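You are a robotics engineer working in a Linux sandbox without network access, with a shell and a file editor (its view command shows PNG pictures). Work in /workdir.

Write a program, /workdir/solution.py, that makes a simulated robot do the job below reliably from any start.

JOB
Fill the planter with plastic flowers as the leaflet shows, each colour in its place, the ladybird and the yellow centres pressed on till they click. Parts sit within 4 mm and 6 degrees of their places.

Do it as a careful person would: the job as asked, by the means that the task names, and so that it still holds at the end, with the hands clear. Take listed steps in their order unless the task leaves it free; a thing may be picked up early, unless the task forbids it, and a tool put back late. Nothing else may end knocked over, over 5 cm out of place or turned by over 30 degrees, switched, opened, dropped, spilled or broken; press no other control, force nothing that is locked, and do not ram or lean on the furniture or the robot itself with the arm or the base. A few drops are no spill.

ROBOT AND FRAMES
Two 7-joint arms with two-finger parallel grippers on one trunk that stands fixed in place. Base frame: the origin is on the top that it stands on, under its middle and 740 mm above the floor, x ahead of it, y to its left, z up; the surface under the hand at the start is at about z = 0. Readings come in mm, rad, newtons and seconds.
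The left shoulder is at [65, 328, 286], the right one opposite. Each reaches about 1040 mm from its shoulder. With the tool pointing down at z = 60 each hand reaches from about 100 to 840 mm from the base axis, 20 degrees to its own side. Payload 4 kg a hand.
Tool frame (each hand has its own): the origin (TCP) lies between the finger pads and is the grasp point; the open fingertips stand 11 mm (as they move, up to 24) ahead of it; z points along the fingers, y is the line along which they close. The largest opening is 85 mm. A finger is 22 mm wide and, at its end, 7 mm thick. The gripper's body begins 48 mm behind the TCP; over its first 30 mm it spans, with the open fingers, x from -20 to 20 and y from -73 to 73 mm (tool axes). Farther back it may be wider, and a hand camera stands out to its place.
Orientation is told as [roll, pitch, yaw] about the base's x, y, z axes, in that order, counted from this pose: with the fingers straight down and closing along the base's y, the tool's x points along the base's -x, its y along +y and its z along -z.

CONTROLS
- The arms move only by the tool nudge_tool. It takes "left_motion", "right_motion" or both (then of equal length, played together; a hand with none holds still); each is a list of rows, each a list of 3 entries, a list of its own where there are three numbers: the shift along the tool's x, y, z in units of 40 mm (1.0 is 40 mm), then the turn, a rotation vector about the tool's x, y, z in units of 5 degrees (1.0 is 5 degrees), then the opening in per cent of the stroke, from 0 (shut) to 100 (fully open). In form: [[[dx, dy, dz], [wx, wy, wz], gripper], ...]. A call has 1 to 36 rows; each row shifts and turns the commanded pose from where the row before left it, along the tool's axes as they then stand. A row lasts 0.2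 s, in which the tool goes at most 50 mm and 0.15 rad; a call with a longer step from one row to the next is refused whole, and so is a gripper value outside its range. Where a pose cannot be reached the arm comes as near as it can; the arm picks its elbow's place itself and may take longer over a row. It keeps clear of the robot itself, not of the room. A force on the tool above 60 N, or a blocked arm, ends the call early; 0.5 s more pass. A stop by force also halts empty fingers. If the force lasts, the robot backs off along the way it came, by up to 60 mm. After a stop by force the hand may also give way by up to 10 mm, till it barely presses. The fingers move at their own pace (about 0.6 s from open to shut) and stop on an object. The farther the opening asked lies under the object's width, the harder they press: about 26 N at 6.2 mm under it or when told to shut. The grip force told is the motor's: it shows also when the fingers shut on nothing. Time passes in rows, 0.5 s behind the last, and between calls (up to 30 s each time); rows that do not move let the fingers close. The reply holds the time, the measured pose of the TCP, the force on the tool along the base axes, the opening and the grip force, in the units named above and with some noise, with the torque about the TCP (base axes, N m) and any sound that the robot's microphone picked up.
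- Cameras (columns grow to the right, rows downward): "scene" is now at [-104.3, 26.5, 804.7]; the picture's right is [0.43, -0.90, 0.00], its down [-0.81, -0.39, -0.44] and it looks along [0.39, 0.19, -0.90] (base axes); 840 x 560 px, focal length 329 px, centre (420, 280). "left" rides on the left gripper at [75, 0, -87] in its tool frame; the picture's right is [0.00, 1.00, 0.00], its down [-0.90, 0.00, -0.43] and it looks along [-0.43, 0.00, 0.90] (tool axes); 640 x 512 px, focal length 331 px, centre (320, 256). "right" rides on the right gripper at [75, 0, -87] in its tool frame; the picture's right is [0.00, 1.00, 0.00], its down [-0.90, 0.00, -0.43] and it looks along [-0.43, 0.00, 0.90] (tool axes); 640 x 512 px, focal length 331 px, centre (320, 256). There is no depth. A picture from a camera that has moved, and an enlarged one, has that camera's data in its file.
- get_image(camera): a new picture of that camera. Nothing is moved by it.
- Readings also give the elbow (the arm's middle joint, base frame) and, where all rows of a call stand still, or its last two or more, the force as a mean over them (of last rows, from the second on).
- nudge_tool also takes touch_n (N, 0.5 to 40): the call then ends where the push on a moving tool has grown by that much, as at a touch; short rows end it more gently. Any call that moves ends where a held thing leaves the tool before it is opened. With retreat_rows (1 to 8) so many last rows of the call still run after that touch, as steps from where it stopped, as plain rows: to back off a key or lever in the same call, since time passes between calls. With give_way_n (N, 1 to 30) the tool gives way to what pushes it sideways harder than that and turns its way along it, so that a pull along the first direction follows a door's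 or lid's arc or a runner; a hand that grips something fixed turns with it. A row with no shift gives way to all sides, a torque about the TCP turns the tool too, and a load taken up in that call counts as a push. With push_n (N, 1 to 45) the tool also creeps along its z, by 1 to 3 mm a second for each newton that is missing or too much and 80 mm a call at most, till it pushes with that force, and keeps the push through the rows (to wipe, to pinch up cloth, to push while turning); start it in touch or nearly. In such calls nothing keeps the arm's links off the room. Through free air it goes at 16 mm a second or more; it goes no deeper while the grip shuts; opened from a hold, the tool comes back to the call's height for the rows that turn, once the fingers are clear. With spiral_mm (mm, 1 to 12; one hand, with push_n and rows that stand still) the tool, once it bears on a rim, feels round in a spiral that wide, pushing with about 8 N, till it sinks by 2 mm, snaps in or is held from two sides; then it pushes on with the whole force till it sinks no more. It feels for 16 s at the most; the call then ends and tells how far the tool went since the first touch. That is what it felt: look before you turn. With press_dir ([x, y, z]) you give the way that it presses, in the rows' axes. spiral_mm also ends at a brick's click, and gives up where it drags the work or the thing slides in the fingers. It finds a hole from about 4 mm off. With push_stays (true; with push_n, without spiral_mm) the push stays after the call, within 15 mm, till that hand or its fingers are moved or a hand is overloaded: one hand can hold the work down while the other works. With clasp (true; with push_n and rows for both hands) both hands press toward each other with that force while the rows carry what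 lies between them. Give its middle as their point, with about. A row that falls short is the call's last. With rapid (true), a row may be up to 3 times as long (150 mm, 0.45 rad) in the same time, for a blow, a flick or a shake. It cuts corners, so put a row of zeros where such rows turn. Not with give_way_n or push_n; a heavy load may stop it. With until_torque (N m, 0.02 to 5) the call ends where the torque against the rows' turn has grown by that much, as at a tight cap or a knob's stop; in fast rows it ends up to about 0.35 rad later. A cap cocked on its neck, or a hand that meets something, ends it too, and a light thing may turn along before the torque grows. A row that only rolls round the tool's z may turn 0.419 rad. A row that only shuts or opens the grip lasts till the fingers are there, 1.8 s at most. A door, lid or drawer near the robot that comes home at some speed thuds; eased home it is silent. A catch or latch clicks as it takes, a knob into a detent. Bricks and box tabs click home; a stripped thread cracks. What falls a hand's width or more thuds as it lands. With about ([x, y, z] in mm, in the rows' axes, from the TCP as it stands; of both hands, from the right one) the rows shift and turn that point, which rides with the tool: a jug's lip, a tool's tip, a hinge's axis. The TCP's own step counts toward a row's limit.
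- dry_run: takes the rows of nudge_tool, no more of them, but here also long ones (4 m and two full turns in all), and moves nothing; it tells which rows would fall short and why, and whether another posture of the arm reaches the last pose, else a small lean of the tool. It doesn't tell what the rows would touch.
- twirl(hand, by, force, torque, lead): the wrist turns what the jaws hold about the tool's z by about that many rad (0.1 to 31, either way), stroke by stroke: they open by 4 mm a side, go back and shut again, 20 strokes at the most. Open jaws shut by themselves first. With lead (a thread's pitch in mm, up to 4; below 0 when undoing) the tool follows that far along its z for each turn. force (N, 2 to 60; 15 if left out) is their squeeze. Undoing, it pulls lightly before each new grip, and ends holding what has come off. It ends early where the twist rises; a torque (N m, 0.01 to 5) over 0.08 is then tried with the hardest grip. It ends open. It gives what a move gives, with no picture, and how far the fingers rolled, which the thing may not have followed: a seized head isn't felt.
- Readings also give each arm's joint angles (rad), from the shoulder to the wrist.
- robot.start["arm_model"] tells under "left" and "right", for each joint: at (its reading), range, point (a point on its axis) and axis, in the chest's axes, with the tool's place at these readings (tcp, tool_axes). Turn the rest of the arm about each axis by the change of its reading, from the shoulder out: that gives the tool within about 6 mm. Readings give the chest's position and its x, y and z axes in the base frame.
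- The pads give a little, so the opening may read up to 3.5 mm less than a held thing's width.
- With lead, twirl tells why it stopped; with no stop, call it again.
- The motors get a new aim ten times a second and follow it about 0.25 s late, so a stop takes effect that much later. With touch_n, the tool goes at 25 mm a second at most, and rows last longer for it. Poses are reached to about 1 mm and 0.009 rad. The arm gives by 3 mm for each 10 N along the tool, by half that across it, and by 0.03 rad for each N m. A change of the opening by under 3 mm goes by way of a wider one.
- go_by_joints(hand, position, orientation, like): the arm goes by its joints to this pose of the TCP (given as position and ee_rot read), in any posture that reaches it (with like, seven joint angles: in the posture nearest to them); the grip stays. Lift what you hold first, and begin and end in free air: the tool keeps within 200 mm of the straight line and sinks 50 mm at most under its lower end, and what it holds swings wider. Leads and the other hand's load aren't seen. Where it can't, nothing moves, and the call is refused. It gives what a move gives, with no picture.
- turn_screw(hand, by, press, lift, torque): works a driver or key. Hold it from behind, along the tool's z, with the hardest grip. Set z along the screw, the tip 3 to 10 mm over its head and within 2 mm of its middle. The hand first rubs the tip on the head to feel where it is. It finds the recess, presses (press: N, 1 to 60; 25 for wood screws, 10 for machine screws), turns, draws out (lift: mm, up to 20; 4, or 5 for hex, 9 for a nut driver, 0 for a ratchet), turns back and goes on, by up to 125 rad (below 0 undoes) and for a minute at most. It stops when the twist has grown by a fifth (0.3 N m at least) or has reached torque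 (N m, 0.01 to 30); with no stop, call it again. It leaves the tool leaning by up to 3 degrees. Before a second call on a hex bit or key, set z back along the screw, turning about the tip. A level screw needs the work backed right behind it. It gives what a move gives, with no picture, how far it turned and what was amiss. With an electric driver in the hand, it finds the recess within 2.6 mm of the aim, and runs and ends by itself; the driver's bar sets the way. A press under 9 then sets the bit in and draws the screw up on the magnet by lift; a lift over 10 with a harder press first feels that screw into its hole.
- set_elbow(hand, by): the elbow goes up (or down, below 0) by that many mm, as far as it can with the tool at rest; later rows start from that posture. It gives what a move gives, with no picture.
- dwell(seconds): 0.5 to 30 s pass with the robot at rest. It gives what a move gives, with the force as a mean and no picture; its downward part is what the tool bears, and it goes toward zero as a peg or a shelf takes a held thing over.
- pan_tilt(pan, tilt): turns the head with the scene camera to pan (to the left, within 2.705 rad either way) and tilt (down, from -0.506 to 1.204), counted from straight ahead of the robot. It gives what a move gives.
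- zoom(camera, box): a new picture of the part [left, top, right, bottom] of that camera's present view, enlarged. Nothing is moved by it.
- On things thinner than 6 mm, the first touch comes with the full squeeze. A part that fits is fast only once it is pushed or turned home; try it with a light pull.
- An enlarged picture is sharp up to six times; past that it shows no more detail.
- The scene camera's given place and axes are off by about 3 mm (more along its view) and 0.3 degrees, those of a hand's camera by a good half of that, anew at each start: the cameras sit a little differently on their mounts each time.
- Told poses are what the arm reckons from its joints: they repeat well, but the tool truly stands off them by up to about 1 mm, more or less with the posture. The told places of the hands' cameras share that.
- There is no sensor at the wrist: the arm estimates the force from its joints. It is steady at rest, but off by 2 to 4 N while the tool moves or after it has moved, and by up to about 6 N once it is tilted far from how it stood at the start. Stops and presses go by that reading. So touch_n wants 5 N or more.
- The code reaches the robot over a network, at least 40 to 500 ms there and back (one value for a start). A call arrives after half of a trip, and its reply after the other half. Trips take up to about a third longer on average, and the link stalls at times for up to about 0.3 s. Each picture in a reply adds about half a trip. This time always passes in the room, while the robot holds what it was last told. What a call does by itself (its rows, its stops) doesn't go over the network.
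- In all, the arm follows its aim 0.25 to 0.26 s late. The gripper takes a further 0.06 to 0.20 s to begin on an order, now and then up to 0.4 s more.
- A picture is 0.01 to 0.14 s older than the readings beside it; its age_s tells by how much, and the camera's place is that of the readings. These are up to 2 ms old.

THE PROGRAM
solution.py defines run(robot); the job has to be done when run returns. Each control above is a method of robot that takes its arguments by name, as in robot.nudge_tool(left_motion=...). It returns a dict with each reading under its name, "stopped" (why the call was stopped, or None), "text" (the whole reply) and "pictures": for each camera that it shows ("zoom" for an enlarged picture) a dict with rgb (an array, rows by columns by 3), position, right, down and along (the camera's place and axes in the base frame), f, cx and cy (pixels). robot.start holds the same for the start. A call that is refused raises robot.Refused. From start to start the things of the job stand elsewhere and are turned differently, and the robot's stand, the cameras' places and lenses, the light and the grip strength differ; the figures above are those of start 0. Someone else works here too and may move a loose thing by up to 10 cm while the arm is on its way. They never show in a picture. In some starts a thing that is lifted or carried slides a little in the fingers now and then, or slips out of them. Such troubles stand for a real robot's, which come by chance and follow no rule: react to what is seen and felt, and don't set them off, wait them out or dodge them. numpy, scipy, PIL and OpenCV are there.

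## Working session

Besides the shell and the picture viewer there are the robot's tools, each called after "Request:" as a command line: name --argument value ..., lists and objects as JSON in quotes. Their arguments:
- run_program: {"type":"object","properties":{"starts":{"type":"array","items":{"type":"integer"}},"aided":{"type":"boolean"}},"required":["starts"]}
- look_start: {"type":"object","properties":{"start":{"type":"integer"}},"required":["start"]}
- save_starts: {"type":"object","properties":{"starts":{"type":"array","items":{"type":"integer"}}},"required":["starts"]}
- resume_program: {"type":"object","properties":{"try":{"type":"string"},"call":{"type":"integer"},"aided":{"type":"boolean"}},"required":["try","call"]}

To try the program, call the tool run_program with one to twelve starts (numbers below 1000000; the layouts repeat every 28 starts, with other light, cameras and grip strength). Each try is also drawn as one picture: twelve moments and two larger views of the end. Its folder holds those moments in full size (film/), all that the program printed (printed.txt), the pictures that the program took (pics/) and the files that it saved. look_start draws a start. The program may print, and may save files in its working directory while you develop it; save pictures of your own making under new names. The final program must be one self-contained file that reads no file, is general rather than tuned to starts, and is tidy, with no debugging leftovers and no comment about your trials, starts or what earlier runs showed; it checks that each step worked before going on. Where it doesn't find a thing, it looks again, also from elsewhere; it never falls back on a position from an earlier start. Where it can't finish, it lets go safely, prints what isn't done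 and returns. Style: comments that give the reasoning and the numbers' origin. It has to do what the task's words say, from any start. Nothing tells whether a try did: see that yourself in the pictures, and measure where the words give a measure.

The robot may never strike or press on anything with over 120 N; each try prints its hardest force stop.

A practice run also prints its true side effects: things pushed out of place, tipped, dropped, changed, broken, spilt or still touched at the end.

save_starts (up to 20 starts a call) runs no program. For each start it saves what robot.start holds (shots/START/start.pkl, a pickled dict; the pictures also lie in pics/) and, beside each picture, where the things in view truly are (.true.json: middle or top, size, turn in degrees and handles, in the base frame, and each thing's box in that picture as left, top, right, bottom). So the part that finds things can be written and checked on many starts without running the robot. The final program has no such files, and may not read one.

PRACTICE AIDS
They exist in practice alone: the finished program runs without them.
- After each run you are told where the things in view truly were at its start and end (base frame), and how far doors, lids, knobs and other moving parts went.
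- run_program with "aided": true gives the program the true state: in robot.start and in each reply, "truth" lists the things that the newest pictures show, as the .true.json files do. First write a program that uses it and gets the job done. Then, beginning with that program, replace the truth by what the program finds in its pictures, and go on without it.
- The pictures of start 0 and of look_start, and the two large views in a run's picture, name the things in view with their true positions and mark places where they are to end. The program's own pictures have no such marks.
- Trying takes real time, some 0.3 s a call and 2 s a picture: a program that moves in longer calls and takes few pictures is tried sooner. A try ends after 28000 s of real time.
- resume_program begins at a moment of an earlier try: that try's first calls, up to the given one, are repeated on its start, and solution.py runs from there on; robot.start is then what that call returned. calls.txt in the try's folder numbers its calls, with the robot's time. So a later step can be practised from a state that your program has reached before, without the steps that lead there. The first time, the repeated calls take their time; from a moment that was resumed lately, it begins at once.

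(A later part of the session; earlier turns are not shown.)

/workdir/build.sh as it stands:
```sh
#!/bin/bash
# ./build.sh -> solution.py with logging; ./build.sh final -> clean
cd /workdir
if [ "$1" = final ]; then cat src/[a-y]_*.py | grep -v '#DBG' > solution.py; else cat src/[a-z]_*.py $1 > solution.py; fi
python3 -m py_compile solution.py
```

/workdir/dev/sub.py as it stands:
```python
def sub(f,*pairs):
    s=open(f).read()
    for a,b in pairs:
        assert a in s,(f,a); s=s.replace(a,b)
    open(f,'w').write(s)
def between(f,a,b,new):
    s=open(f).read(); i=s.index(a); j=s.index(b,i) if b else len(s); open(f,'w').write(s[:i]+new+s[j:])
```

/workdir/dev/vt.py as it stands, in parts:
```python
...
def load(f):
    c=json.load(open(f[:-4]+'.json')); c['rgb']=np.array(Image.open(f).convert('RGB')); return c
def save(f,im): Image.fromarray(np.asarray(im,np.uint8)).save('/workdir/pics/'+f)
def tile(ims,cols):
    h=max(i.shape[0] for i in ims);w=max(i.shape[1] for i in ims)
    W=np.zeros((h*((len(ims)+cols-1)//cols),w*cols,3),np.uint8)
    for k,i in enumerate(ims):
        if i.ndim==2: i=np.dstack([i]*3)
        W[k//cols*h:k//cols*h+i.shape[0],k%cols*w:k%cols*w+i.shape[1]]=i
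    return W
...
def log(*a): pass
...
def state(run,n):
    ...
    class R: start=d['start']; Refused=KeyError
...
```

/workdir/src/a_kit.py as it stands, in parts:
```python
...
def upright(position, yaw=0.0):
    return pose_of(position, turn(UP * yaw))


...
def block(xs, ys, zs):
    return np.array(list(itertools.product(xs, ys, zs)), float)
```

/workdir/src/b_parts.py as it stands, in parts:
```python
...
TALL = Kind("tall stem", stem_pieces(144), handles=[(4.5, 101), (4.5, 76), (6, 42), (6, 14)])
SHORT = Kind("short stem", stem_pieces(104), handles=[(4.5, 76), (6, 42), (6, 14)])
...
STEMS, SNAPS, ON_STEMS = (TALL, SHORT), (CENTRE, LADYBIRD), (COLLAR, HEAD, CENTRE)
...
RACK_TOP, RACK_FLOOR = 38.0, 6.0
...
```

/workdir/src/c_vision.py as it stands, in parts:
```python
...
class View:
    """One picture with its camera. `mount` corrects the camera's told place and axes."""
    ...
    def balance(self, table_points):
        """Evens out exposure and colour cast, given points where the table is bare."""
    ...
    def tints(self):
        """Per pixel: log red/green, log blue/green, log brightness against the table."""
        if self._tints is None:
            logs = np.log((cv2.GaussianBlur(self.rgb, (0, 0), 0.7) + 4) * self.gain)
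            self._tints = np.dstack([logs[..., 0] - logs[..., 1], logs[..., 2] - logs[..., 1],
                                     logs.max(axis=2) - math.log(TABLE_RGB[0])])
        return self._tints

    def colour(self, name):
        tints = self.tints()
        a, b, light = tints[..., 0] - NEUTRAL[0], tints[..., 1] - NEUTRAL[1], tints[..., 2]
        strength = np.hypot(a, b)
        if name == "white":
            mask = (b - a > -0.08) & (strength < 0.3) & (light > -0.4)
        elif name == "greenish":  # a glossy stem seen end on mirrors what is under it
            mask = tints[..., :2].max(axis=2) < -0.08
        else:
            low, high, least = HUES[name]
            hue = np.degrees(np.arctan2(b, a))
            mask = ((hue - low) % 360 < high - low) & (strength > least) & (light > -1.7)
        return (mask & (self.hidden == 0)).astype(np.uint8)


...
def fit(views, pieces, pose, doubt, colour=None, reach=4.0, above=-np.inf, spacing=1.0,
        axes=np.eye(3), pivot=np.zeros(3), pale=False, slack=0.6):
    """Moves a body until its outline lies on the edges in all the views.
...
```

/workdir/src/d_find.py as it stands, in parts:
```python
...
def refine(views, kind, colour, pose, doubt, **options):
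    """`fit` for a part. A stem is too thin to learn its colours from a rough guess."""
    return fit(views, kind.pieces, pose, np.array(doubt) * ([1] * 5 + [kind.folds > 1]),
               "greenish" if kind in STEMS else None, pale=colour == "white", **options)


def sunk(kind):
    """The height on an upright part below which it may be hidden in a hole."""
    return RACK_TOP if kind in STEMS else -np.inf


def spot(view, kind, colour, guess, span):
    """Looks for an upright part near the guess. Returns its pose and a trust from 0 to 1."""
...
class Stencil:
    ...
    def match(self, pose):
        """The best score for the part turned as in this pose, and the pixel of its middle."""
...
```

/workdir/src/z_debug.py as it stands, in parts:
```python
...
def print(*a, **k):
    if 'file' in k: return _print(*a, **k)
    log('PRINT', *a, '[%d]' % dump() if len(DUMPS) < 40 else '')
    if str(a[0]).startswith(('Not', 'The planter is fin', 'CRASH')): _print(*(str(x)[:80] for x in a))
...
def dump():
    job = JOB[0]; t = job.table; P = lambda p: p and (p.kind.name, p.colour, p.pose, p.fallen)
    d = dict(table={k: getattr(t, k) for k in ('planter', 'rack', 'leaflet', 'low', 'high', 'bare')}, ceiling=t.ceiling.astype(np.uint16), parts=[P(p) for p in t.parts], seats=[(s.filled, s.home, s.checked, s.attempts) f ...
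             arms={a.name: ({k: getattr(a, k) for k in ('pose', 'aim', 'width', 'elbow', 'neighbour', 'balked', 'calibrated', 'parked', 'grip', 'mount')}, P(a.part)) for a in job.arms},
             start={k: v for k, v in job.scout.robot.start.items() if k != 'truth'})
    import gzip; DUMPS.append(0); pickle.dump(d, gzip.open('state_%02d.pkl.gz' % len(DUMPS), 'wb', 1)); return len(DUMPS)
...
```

View /workdir/pics/a.png

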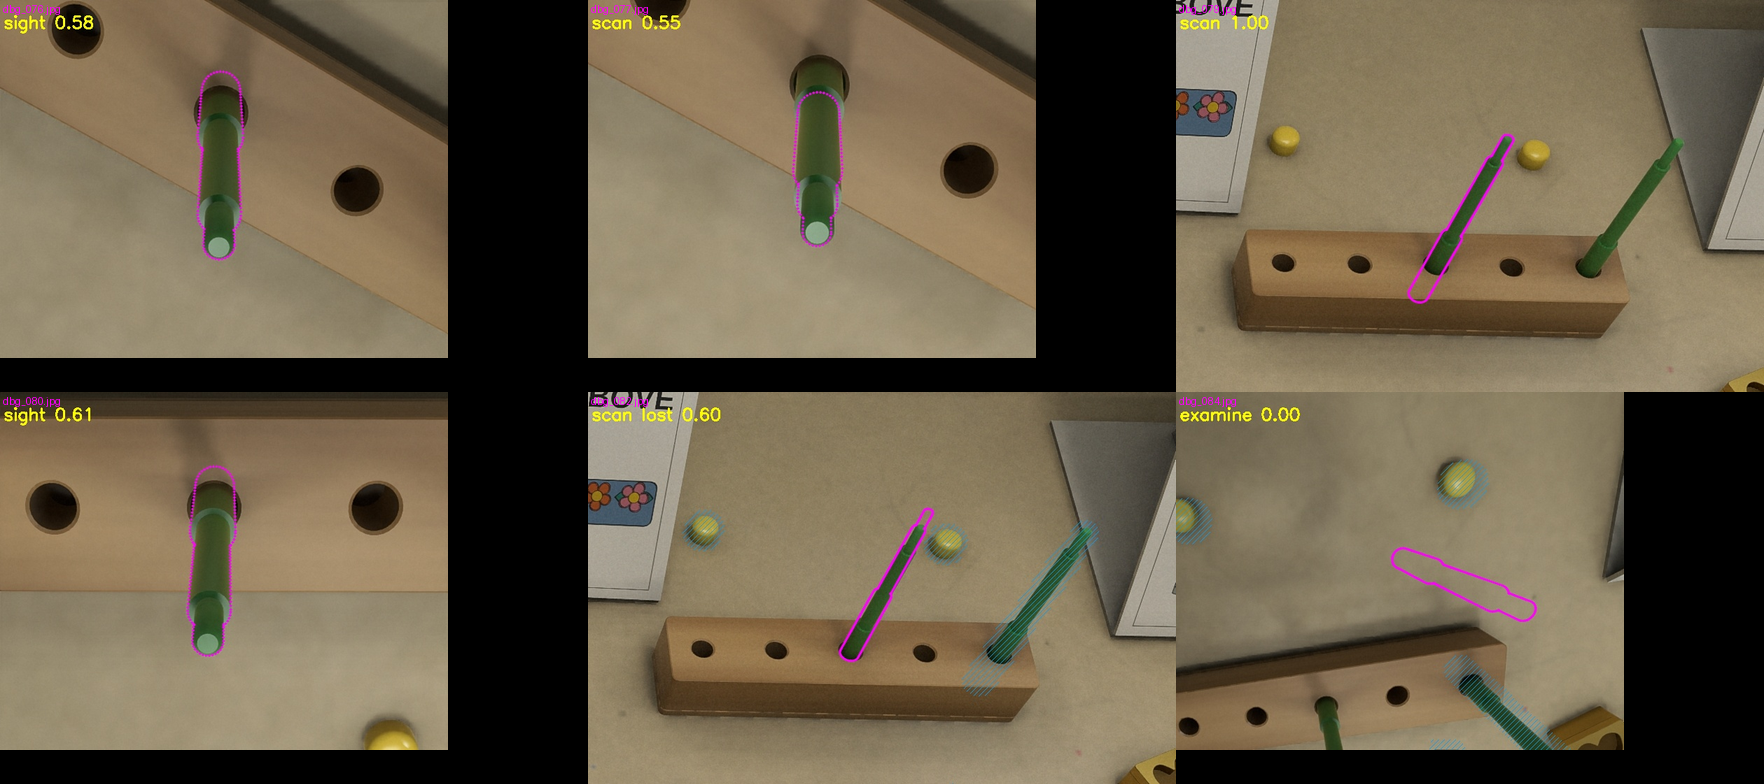

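```bash
cd /workdir && cat src/b_parts.py | sed -n 1,143p; ls runs/032_start9/pics | wc -l; cat > dev/findpic.py <<'E'
def findpic(run,n):
    ref=cv2.resize(cv2.imread('/workdir/runs/%s/dbg_%03d.jpg'%(run,n)),(40,32),interpolation=cv2.INTER_AREA).astype(float)
    fs=sorted(glob.glob('/workdir/runs/%s/pics/*.png'%run))
    if run not in findpic.c: findpic.c[run]=np.array([cv2.resize(cv2.imread(f),(40,32),interpolation=cv2.INTER_AREA) for f in fs]).astype(float)
    d=np.median(np.abs(findpic.c[run]-ref).sum(3).reshape(len(fs),-1),axis=1)
    return fs[d.argmin()] if d.min()<6 else None
findpic.c={}
E
cat dev/findpic.py >> dev/vt.py; python3 - <<'E'
exec(open('/workdir/dev/vt.py').read())
for n in (76,80): print(findpic('032_start9',n))
E
```

```text
# ---------------------------------------------------------------- the kit
# Sizes are measured in close-up pictures. Each body's origin is the middle of its underside.

TRUST = 0.62  # share of an outline that must be found to believe in a thing


class Kind:
    """A sort of part.

    pieces: convex bodies that make up its shape; folds: how often it looks alike in a full
    turn (0: round); spins: the tool's yaws that can grip it; handles: the rings that the
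    fingers may close on, the first of them if it stands upright."""

    def __init__(self, name, pieces, folds=0, spins=range(0, 360, 15), handles=None):
        self.name, self.pieces, self.folds = name, pieces, folds
        self.spins = np.radians(spins)
        self.corners = np.vstack(pieces)
        self.handles = [lathe([ring]) for ring in handles] if handles else [self.corners]
        self.height = self.corners[:, 2].max()
        self.radius = np.hypot(*self.corners[:, :2].T).max()
        self.size = max(self.radius, self.height / 2)
        self.tipping = math.atan2(self.radius, self.height / 2)  # from less tilt, it falls back
        self.trust = 0.72 if self.size < 15 else TRUST  # many things are small and nearly round

    def tint(self, colour):
        """The colour class that shows it in close views."""
        return "greenish" if self in STEMS else colour

    def alike(self):
        """The turns about its axis that leave it as it was."""
        return np.linspace(0, 2 * math.pi, self.folds or 24, endpoint=False)

    def middle(self, pose):
        return carry(pose, UP * self.height / 2)

    def bottom(self, pose):
        return carry(pose, self.corners)[:, 2].min()

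    def resting(self, axes, place):
        """Its pose with these axes, its middle over the place and its lowest point level with it."""
        pose = pose_of(place - axes[:, 2] * self.height / 2, axes)
        return shifted(pose, UP * (place[2] - self.bottom(pose)))


def stem_pieces(length):
    return [lathe([(5, 0), (6, 1), (6, STEM_STEP)]),
            lathe([(4.5, STEM_STEP), (4.5, length - STEM_TIP)]),
            lathe([(3, length - STEM_TIP), (3, length - 1.3), (1.7, length)])]


STEM_STEP, STEM_TIP = 58.0, 20.0  # length of the thick foot and of the thin tip
DOME = [(1, 0), (1, 8.5), (0.95, 10), (0.85, 11), (0.63, 12), (0.15, 13)]
LEAF = np.array([[x, side * half, 1.8 + 0.27 * x + face]
                 for x, half in [(7, 3.8), (10, 7.2), (13, 9.4), (17, 10.1), (21, 8.9), (25, 5.7),
                                 (30.6, 0.2)] for side in (-1, 1) for face in (0, 3.2)])
PETAL = np.vstack([lathe([(8.7, 0), (9.2, 3), (8.9, 9), (7.3, 11.3), (5.5, 12.4)], x=15.9),
                   [[0, 0, 0], [0, 0, 8]]])

# A stem is held by its middle section with its tip well short of the palm. A collar is
# held across its hub, a head between one petal and the two opposite it, and the ladybird
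# anywhere but on its bump of a head.
TALL = Kind("tall stem", stem_pieces(144), handles=[(4.5, 101), (4.5, 76), (6, 42), (6, 14)])
SHORT = Kind("short stem", stem_pieces(104), handles=[(4.5, 76), (6, 42), (6, 14)])
COLLAR = Kind("leaf collar", [lathe([(10, 0), (10, 14)]), LEAF, LEAF * [-1, 1, 1]],
              folds=2, spins=(0, 180))
HEAD = Kind("head", [PETAL @ turn(UP * k * 0.4 * math.pi) for k in range(5)],
            folds=5, spins=range(18, 360, 36))
CENTRE = Kind("centre", [lathe([(9 * r, z) for r, z in DOME])])
LADYBIRD = Kind("ladybird", [lathe([(10.4 * r, z) for r, z in DOME])], folds=1,
                spins=[side + off for side in (0, 180) for off in range(-45, 46, 15)])
STEMS, SNAPS, ON_STEMS = (TALL, SHORT), (CENTRE, LADYBIRD), (COLLAR, HEAD, CENTRE)
HEAD_COLOURS = ("red", "white", "purple", "orange", "pink")
# The ladybird's black head and spots: distance from its axis, degrees from its x, radius.
MARKINGS = [(7.6, 0, 2.6)] + [(r, side * a, 1.2) for r, a in [(3.7, 65), (7.2, 108), (6.15, 150)]
                              for side in (-1, 1)]

PLANTER_TOP, HOLE_RIM, HOLE_FLOOR = 40.0, 38.4, 12.0  # the dark rim lies under the lead-in
PLANTER = [np.vstack([lathe([(14, 0), (14, PLANTER_TOP)], x, y, 24)
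                      for x in (-141, 141) for y in (-23, 23)])]
PLANTER_FACE = [PLANTER[0][PLANTER[0][:, 2] > 0]]  # its glossy sides mirror the table
HOLES = np.array([[x, 10.0, HOLE_RIM] for x in range(-120, 121, 60)])
HOLE = [lathe([(6.3, 0)])]
PEG_AT = np.array([-90.0, -21.0, PLANTER_TOP])
PEG = [lathe([(3, 0), (3, 5.8), (1.8, 7)])]
SNAP_DEPTH = 7.0  # how far the peg or a stem's tip goes into its cap
RACK_TOP, RACK_FLOOR = 38.0, 6.0
RACK = [block((-113, 113), (-25, 25), (0, RACK_TOP))]
# The leaflet is an A3 board leaning back by 30 degrees. In its view from above, the five
# yellow centres make a level row; its origin is on the table under the middle one.
DOT_HEIGHT, DOT_PITCH, LEAFLET_LEAN = 59.5, 23.6, math.radians(30)
LEAFLET_MIDDLE = 134.0
LEAFLET = [block((x - 34, x - 19), LEAFLET_MIDDLE + np.array([-211, 211]), (0, 1.74 * (x + 15)))
           for x in range(0, 150, 15)]


class Part:
    """A loose part. One that has `fallen` may lie any way up."""

    def __init__(self, kind, colour, pose, fallen=False):
        self.kind, self.colour, self.pose, self.fallen = kind, colour, pose, fallen
        self.failed = []  # holds that did not work

    def middle(self):
        return self.kind.middle(self.pose)


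class Seat:
    """Where a part belongs, in the planter's frame. `depth` is how far the part slides
    after first meeting what takes it, and `stem` is the kind of stem in its hole."""

    def __init__(self, kind, colour, hole=None):
        self.kind, self.colour, self.hole = kind, colour, hole
        self.filled = self.home = self.checked = False
        self.attempts = self.looks = self.unseen = 0
        self.failed = []  # holds with which a part could not be seated
        if kind is LADYBIRD:
            self.stem, self.depth, self.place = None, SNAP_DEPTH, upright(PEG_AT, -math.pi / 2)
            return
        self.stem = SHORT if hole % 2 else TALL
        if kind in STEMS:
            entry, self.depth = PLANTER_TOP, PLANTER_TOP - HOLE_FLOOR
        else:
            entry = HOLE_FLOOR + self.stem.height
            self.depth = {COLLAR: TALL.height - STEM_STEP, HEAD: STEM_TIP, CENTRE: SNAP_DEPTH}[kind]
        self.place = upright([*HOLES[hole, :2], entry - self.depth])

    def __str__(self):
        where = "" if self.hole is None else f" of flower {self.hole + 1}"
        return f"{self.colour} {self.kind.name}{where}"


def seats_in_order(colours):
    """The leaflet's steps 2 to 4. Within a step, low parts go first, so that the hand
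    never has to work between taller neighbours."""
    low_first = (1, 3, 0, 2, 4)
    seats = [Seat(LADYBIRD, "red")]
    seats += [Seat(SHORT if hole % 2 else TALL, "green", hole) for hole in low_first]
    seats += [Seat(COLLAR, "teal", hole) for hole in (0, 2, 4)]
    for hole in low_first:
        seats += [Seat(HEAD, colours[hole], hole), Seat(CENTRE, "yellow", hole)]
    return seats


654
/workdir/runs/032_start9/pics/262_zoom.png
/workdir/runs/032_start9/pics/276_zoom.png
```

```bash
cd /workdir && cat > dev/shares.py <<'E'
import re,glob,collections,sys,numpy as np
D=collections.defaultdict(list)
for f in sorted(sum((glob.glob('/workdir/runs/%s_*/log.txt'%a) for a in sys.argv[1:]),[])):
    for l in open(f):
        m=re.match(r'#(\d+) (sight|placed|hold|tip|hole|peg|planter) (.*?) ?\[.*share ([\d.]+)',l)
        if m: D[m[2],m[3]].append((float(m[4]),f.split('/')[3].replace('start','')+'#'+m[1]))
for k,v in sorted(D.items()):
    v.sort(); s=[x[0] for x in v]
    print(k,len(v),'zero',sum(x==0 for x in s),np.percentile(s,[5,20,50]).round(2),' '.join('%.2f:%s'%x for x in [x for x in v if x[0]>0][:5]))
E
python3 dev/shares.py 029 031 032; python3 - <<'E'
exec(open('/workdir/dev/vt.py').read())
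job=state('032_start9',1); ims=[]
for n in (262,276):
    v=View(load('/workdir/runs/032_start9/pics/%d_zoom.png'%n),job.arms[1].mount); v.balance(job.table.bare)
    T=v.tints(); print(v.gain)
    ims+=[v.rgb.astype(np.uint8)[80:400,230:400],v.colour('greenish')[80:400,230:400]*255,np.clip(128+T[80:400,230:400,0]*300,0,255).astype(np.uint8),np.clip(128+(T[80:400,230:400,0]+T[80:400,230:400,1])*200,0,255).astype(np.uint8)]
save('a.png',tile(ims,8))
E
```

```text
('hold', 'centre') 196 zero 0 [0.92 0.97 1.  ] 0.78:031_6#170 0.87:029_32#137 0.89:029_28#123 0.89:032_7#133 0.91:031_27#137
('hold', 'head') 237 zero 0 [0.81 0.86 0.89] 0.51:032_11#194 0.75:031_27#171 0.76:032_11#185 0.78:031_27#172 0.79:031_6#162
('hold', 'ladybird') 50 zero 0 [0.84 0.86 0.88] 0.84:032_5#35 0.84:032_8#41 0.84:032_8#42 0.85:032_9#48 0.85:032_9#51
('hold', 'leaf collar') 131 zero 0 [0.95 0.97 0.99] 0.81:031_12#114 0.91:031_13#82 0.91:032_8#104 0.92:031_13#79 0.93:029_14#94
('hold', 'short stem') 70 zero 0 [0.72 0.89 0.95] 0.67:032_9#59 0.71:032_9#60 0.71:032_9#67 0.72:031_27#45 0.72:032_9#58
('hold', 'tall stem') 99 zero 0 [0.88 0.91 0.94] 0.81:029_14#67 0.81:032_6#116 0.84:032_5#58 0.86:032_6#113 0.86:032_6#117
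('hole', '') 76 zero 0 [1. 1. 1.] 1.00:029_14#40 1.00:029_14#49 1.00:029_14#58 1.00:029_14#66 1.00:029_14#73
('peg', '') 16 zero 0 [1. 1. 1.] 1.00:029_14#33 1.00:029_27#36 1.00:029_28#38 1.00:029_32#41 1.00:031_12#41
('placed', 'centre') 64 zero 0 [1. 1. 1.] 0.98:031_13#138 0.98:031_6#192 1.00:029_14#125 1.00:029_14#141 1.00:029_14#157
('placed', 'head') 126 zero 1 [0.81 0.83 0.85] 0.76:029_32#150 0.79:032_5#147 0.80:031_12#162 0.80:031_13#146 0.80:031_25#210
('placed', 'ladybird') 28 zero 0 [0.93 0.93 0.98] 0.93:029_28#40 0.93:029_32#43 0.93:031_6#44 0.93:032_7#44 0.93:032_8#46
('placed', 'leaf collar') 78 zero 0 [0.98 0.99 1.  ] 0.97:031_12#90 0.97:032_5#84 0.97:032_7#87 0.98:029_14#198 0.98:029_32#107
('placed', 'short stem') 33 zero 0 [0.86 0.92 0.96] 0.32:032_6#69 0.81:032_9#68 0.89:031_27#46 0.89:032_9#61 0.91:031_7#54
('placed', 'tall stem') 46 zero 3 [0.21 0.96 0.99] 0.85:029_14#68 0.91:029_14#75 0.93:032_7#79 0.96:029_14#61 0.96:029_28#70
('planter', '') 571 zero 2 [0.82 0.94 0.99] 0.20:032_6#33 0.39:032_6#35 0.43:029_32#204 0.48:031_7#30 0.50:032_7#30
('sight', 'centre') 139 zero 0 [1. 1. 1.] 1.00:029_14#118 1.00:029_14#119 1.00:029_14#134 1.00:029_14#135 1.00:029_14#150
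('sight', 'head') 147 zero 0 [0.8  0.82 0.85] 0.75:031_12#122 0.79:029_14#126 0.79:029_32#160 0.79:031_13#156 0.79:031_27#166
('sight', 'ladybird') 34 zero 1 [0.93 0.93 0.96] 0.93:029_14#29 0.93:029_27#32 0.93:029_28#34 0.93:031_27#31 0.93:031_6#38
('sight', 'leaf collar') 129 zero 4 [0.96 0.98 0.99] 0.44:029_14#80 0.95:029_14#76 0.96:029_14#101 0.96:032_5#86 0.97:029_14#84
('sight', 'short stem') 64 zero 0 [0.84 0.91 0.95] 0.81:032_9#53 0.84:029_14#43 0.84:031_7#48 0.84:032_7#53 0.85:032_9#62
('sight', 'tall stem') 92 zero 0 [0.66 0.77 0.91] 0.58:032_9#76 0.61:032_9#80 0.63:029_14#69 0.64:032_9#69 0.65:029_32#65
('tip', 'short stem') 52 zero 0 [0.94 0.96 1.  ] 0.90:029_28#126 0.93:031_6#173 0.94:029_14#123 0.94:029_32#123 0.94:031_13#120
('tip', 'tall stem') 120 zero 0 [0.93 1.   1.  ] 0.88:032_7#153 0.91:031_12#186 0.91:032_5#185 0.91:032_8#191 0.92:031_13#152
[1.12 1.09 1.06]
[1.06 1.04 1.01]
```

View /workdir/pics/a.png

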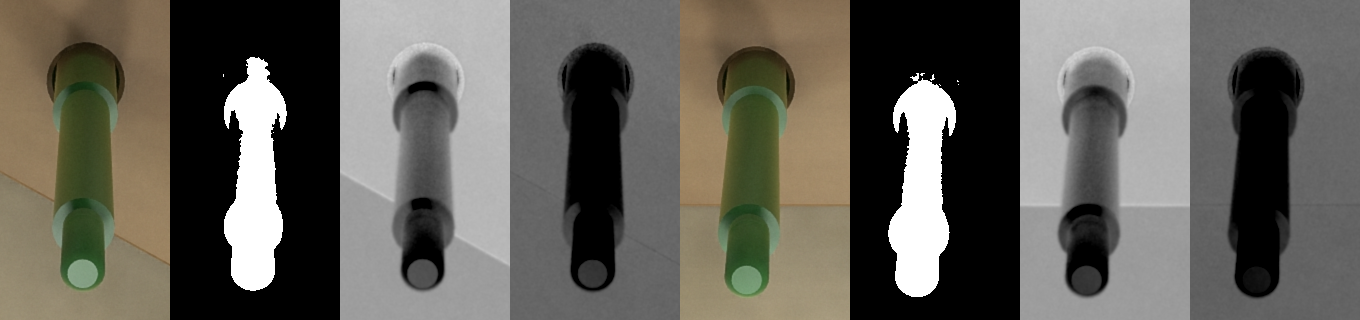

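```bash
cd /workdir && cat > dev/t20.py <<'E'
exec(open('/workdir/dev/vt.py').read())
import re,os
if not os.path.exists('/workdir/dev/stems.pkl'):
    S=[]
    for run in ['032_start9','029_start14','029_start32','031_start27','032_start7','032_start6']:
        for l in open('/workdir/runs/%s/log.txt'%run):
            m=re.match(r'#(\d+) (sight|placed) (.*? stem) ?\[(.*)\].*share ([\d.]+)',l)
            if m and int(m[1])<110:
                f=findpic(run,int(m[1]))
                if f: S.append((run,int(m[1]),m[2],m[3],np.array(m[4].split(),float),float(m[5]),f))
    pickle.dump(S,open('/workdir/dev/stems.pkl','wb'))
S=pickle.load(open('/workdir/dev/stems.pkl','rb'))
old=View.colour
def mk(A,B):
    def colour(self,name):
        m=old(self,name)
        if name=='greenish':
            t=self.tints(); m=m|((t[...,0]<A)&(t[...,0]+t[...,1]<B)&(self.hidden==0))
        return m
    return colour
J={}; R=[]
for run,n,tag,name,p,share,f in S:
    if run not in J:
        try: J[run]=state(run,1).table.bare
        except Exception: J[run]=block(np.arange(70,700,8),np.arange(-600,600,8),[0])
    kind=TALL if 'tall' in name else SHORT; row=[share]
    for c in (old,mk(0.05,-0.45),mk(0.12,-0.45)):
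        View.colour=c; v=View(load(f)); v.balance(J[run])
        c_=load(f)
        pose,tr=spot(v,kind,'green',upright(p+[2,-2,0]),10); row.append(tr)
        if c is old: row.append(fit([v],kind.pieces,pose,[1,1,0.5,0,0,0],above=RACK_TOP,reach=2)[1])
    R.append(row)
    if min(row)<0.75: print(run,n,tag,name,np.round(row,2))
print(np.percentile(R,[5,20,50],axis=0))
E
python3 dev/t20.py
```

```text
032_start9 69 sight tall stem [0.64 0.62 0.99 0.91 0.89]
032_start9 76 sight tall stem [0.58 0.58 0.98 1.   1.  ]
032_start9 80 sight tall stem [0.61 0.61 0.99 0.99 1.  ]
029_start14 69 sight tall stem [0.63 0.67 0.99 0.92 0.92]
029_start32 65 sight tall stem [0.65 0.85 0.99 1.   1.  ]
032_start7 73 sight tall stem [0.71 0.75 1.   0.99 0.98]
032_start6 69 placed short stem [0.32 1.   1.   1.   1.  ]
032_start6 89 sight tall stem [0.74 0.73 0.99 1.   1.  ]
[[0.64 0.74 0.93 0.87 0.86]
 [0.83 0.85 0.98 0.93 0.92]
 [0.93 0.94 0.99 1.   1.  ]]
```

```bash
cd /workdir && python3 - <<'E'
exec(open('/workdir/dev/sub.py').read())
sub('src/c_vision.py',('''        elif name == "greenish":  # a glossy stem seen end on mirrors what is under it
            mask = tints[..., :2].max(axis=2) < -0.08
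''','''        elif name == "greenish":  # a glossy stem mirrors what is under it, and is olive over wood
            mask = (tints[..., :2].max(axis=2) < -0.08) | ((a < 0) & (a + b < -0.38))
'''))
E
grep -H 'placed tall stem.*share 0.00' runs/0{29,31,32}_*/log.txt | cut -c1-140; grep -v '^  \. ' runs/032_start6/log.txt | awk '/^#67 /,/^#72 /' | cut -c1-150;  grep -v '^  \. ' runs/032_start6/log.txt | awk '/DROPPED/,/===== teal leaf collar of flower 1 1/' | grep -v '^lowered\|fallen\|lookout' | cut -c1-130 | head -90
```

```text
runs/029_start27/log.txt:#56 placed tall stem [ 85.79 104.55  12.  ] yaw -0.9 tilt 0.0 share 0.00
runs/029_start27/log.txt:#58 placed tall stem [ 87.27 103.77  12.  ] yaw -0.9 tilt 0.0 share 0.00
runs/029_start27/log.txt:#60 placed tall stem [ 80.9  101.58  12.  ] yaw -1.0 tilt 0.0 share 0.00
#67 hole  [188.44  82.6   38.4 ] yaw 0.0 tilt 0.0 share 1.00
#68 hold short stem [187.91  82.68  46.36] yaw 173.9 tilt 0.0 share 0.99
   in hand [ 0.08 -0.01  0.55] yaw -0.0 tilt 0.0 slid 0.1 share 0.99 8.8
lowered: short 0.4   [0.2 0.3]
#69 placed short stem [188.13  81.66  11.99] yaw -6.0 tilt 0.0 share 0.32
   off [-0.18 -0.91 -0.01] yaw -0.0 tilt 0.0 trust 0.32
PRINT The green short stem of flower 2: it is not to be seen in its seat. [2]
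===== green short stem of flower 2 2 cpu 46 real 256
#70 planter  [246.98  65.25   0.  ] yaw -6.0 tilt 0.0 share 1.00
#71 placed short stem [188.3   82.37  11.98] yaw -6.0 tilt 0.0 share 0.94
   off [-0.15  0.87 -0.02] yaw -0.0 tilt 0.0 trust 0.94
===== green short stem of flower 4 1 cpu 47 real 264
#72 sight short stem [ 530.76 -333.49    5.91] yaw 0.0 tilt 0.0 share 0.96
DROPPED [384.03  47.26 181.82] yaw 51.6 tilt 0.6
#102 scan tall stem [431.2   87.55   6.  ] yaw 0.0 tilt 0.0 share 0.46
#103 scan tall stem [452.23  20.16   5.97] yaw 0.0 tilt 0.0 share 0.41
#104 scan tall stem [447.03  37.66   6.  ] yaw 0.0 tilt 0.0 share 0.52
#105 scan lost tall stem [474.25 -41.51   6.  ] yaw 106.0 tilt 90.0 share 1.00
#106 scan white head [ 685.77 -447.58    0.08] yaw -4.2 tilt 0.0 share 0.12
#107 examine tall stem [473.74 -41.26   6.02] yaw 105.9 tilt 90.0 share 1.00
#108 examine tall stem [473.74 -41.26   6.02] yaw 105.9 tilt 90.0 share 1.00
choose right [ 49. -40.] cost 65.8
grip [-25.69   0.    48.29] 12.1
===== green tall stem of flower 5 3 cpu 73 real 411
SET DOWN [133.64  -8.02   6.  ] yaw -120.0 tilt 90.0 [-64. -40.]
#109 examine tall stem [135.11  -5.77   5.93] yaw -30.6 tilt 90.0 share 0.99
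#110 examine tall stem [135.11  -5.77   5.93] yaw -30.6 tilt 90.0 share 0.99
choose left [-157.   60.] cost 12.5
grip [29.62  0.   85.2 ] 8.8
#111 hold tall stem [368.61  47.93 175.69] yaw 99.0 tilt 4.7 share 0.88
   in hand [ 6.02  0.51 -5.68] yaw 0.0 tilt 4.5 slid 8.6 share 0.88 8.8
#112 planter  [247.05  65.73   0.  ] yaw -6.2 tilt 0.0 share 0.94
#113 hold tall stem [368.93  41.93 183.66] yaw 98.9 tilt 1.3 share 0.86
   in hand [ 4.3   0.48 -3.91] yaw 0.0 tilt 3.2 slid 2.6 share 0.86 8.8
#114 planter  [247.24  65.92   0.  ] yaw -6.2 tilt 0.0 share 0.97
#115 hole  [368.08  63.23  38.4 ] yaw 0.0 tilt 0.0 share 1.00
#116 hold tall stem [367.    65.38  43.15] yaw 98.9 tilt 1.6 share 0.81
   in hand [ 6.39  0.51 -6.62] yaw 0.0 tilt 4.8 slid 3.6 share 0.81 8.8
#117 hold tall stem [367.13  62.81  45.67] yaw 98.9 tilt 0.1 share 0.86
   in hand [ 6.13  0.51 -6.51] yaw 0.0 tilt 4.6 slid 0.3 share 0.86 8.8
pressed 8 {'spiral_mm': 4} short 18.2 
PRINT The green tall stem of flower 5: it would not go in. [4]
===== green tall stem of flower 5 4 cpu 87 real 568
SET DOWN [195.3  -44.4    0.06] yaw 119.9 tilt 0.6 [  7. -25.]
#118 examine tall stem [178.86 -62.4    5.99] yaw 138.1 tilt 90.0 share 0.99
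#119 examine tall stem [178.86 -62.4    5.99] yaw 138.1 tilt 90.0 share 0.99
choose right [-124.   15.] cost 78.0
grip [10.68  0.   26.1 ] 11.7
===== green tall stem of flower 5 5 cpu 92 real 616
SET DOWN [370.43 311.86   6.  ] yaw -60.1 tilt 90.0 [-39.  15.]
#120 examine tall stem [369.08 310.33   5.98] yaw -150.5 tilt 90.0 share 0.99
#121 examine tall stem [369.08 310.33   5.98] yaw -150.5 tilt 90.0 share 0.99
#122 scan white head [174.07 422.87  -0.03] yaw 5.1 tilt 0.0 share 0.86
#123 scan white head [291.93 102.93  -0.05] yaw -2.3 tilt 0.0 share 0.00
choose right [-57.  60.] cost 11.8
grip [12.49  0.   56.06] 11.7
#124 hold tall stem [370.64  36.88 181.03] yaw 98.8 tilt 4.9 share 0.99
   in hand [-3.36 -0.19 -0.8 ] yaw -0.0 tilt 4.9 slid 9.0 share 0.99 11.7
#125 planter  [247.12  65.13   0.  ] yaw -6.1 tilt 0.0 share 0.99
===== green tall stem of flower 5 6 cpu 101 real 683
SET DOWN [196.   -44.06   0.  ] yaw 179.9 tilt 0.0 [-41. -35.]
#126 examine tall stem [192.2  -44.24   0.  ] yaw -6.4 tilt 0.0 share 0.92
#127 examine tall stem [192.2  -44.24   0.  ] yaw -6.4 tilt 0.0 share 0.92
#128 sight tall stem [192.27 -44.3   -0.04] yaw -6.4 tilt 0.0 share 0.84
choose right [-27.   0.] cost 1.1
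#129 sight tall stem [192.3  -44.24  -0.2 ] yaw -6.4 tilt 0.0 share 0.98
grip [  0.01   0.   110.9 ] 8.8
#130 hold tall stem [366.89  61.9  180.15] yaw 53.8 tilt 0.0 share 0.92
   in hand [-0.11  0.01 -2.24] yaw 0.0 tilt 0.0 slid 2.3 share 0.92 8.8
#131 planter  [247.46  65.93   0.  ] yaw -6.1 tilt 0.0 share 1.00
#132 hole  [367.55  62.99  38.4 ] yaw 0.0 tilt 0.0 share 1.00
#133 hold tall stem [366.47  63.24  46.  ] yaw 53.8 tilt 0.0 share 0.91
   in hand [ 0.18  0.21 -1.89] yaw 0.0 tilt 0.0 slid 0.5 share 0.91 8.8
#134 placed tall stem [367.16  62.84  11.87] yaw -6.1 tilt 0.0 share 1.00
   off [-0.66 -0.32 -0.13] yaw -0.0 tilt 0.0 trust 1.00
===== teal leaf collar of flower 1 1 cpu 106 real 744
```

```bash
cd /workdir && python3 - <<'E'
exec(open('/workdir/dev/sub.py').read())
between('src/d_find.py','def refine(','def sunk(','''def refine(views, kind, colour, pose, doubt, **options):
    """`fit` for a part. A stem is too thin to learn its colours from a rough guess, so it is
    fitted to the green first."""
    doubt = np.array(doubt) * ([1] * 5 + [kind.folds > 1])
    if kind in STEMS:
        pose, share = fit(views, kind.pieces, pose, doubt, "greenish", **options)
        if not 0.45 < share < 0.75:
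            return pose, share
    return fit(views, kind.pieces, pose, doubt, pale=colour == "white", **options)


''')
E
sed -i 's/for c in (old,mk(0.05,-0.45),mk(0.12,-0.45))/for c in (old,)/' dev/t20.py; python3 dev/t20.py; ./build.sh
```

```text
032_start9 69 sight tall stem [0.64 0.91 0.99]
032_start9 76 sight tall stem [0.58 1.   0.98]
032_start9 80 sight tall stem [0.61 0.99 0.99]
029_start14 69 sight tall stem [0.63 0.92 0.99]
029_start32 65 sight tall stem [0.65 1.   0.98]
032_start7 73 sight tall stem [0.71 0.99 1.  ]
032_start6 69 placed short stem [0.32 1.   1.  ]
032_start6 89 sight tall stem [0.74 1.   0.98]
[[0.64 0.87 0.93]
 [0.83 0.93 0.98]
 [0.93 1.   0.99]]
```

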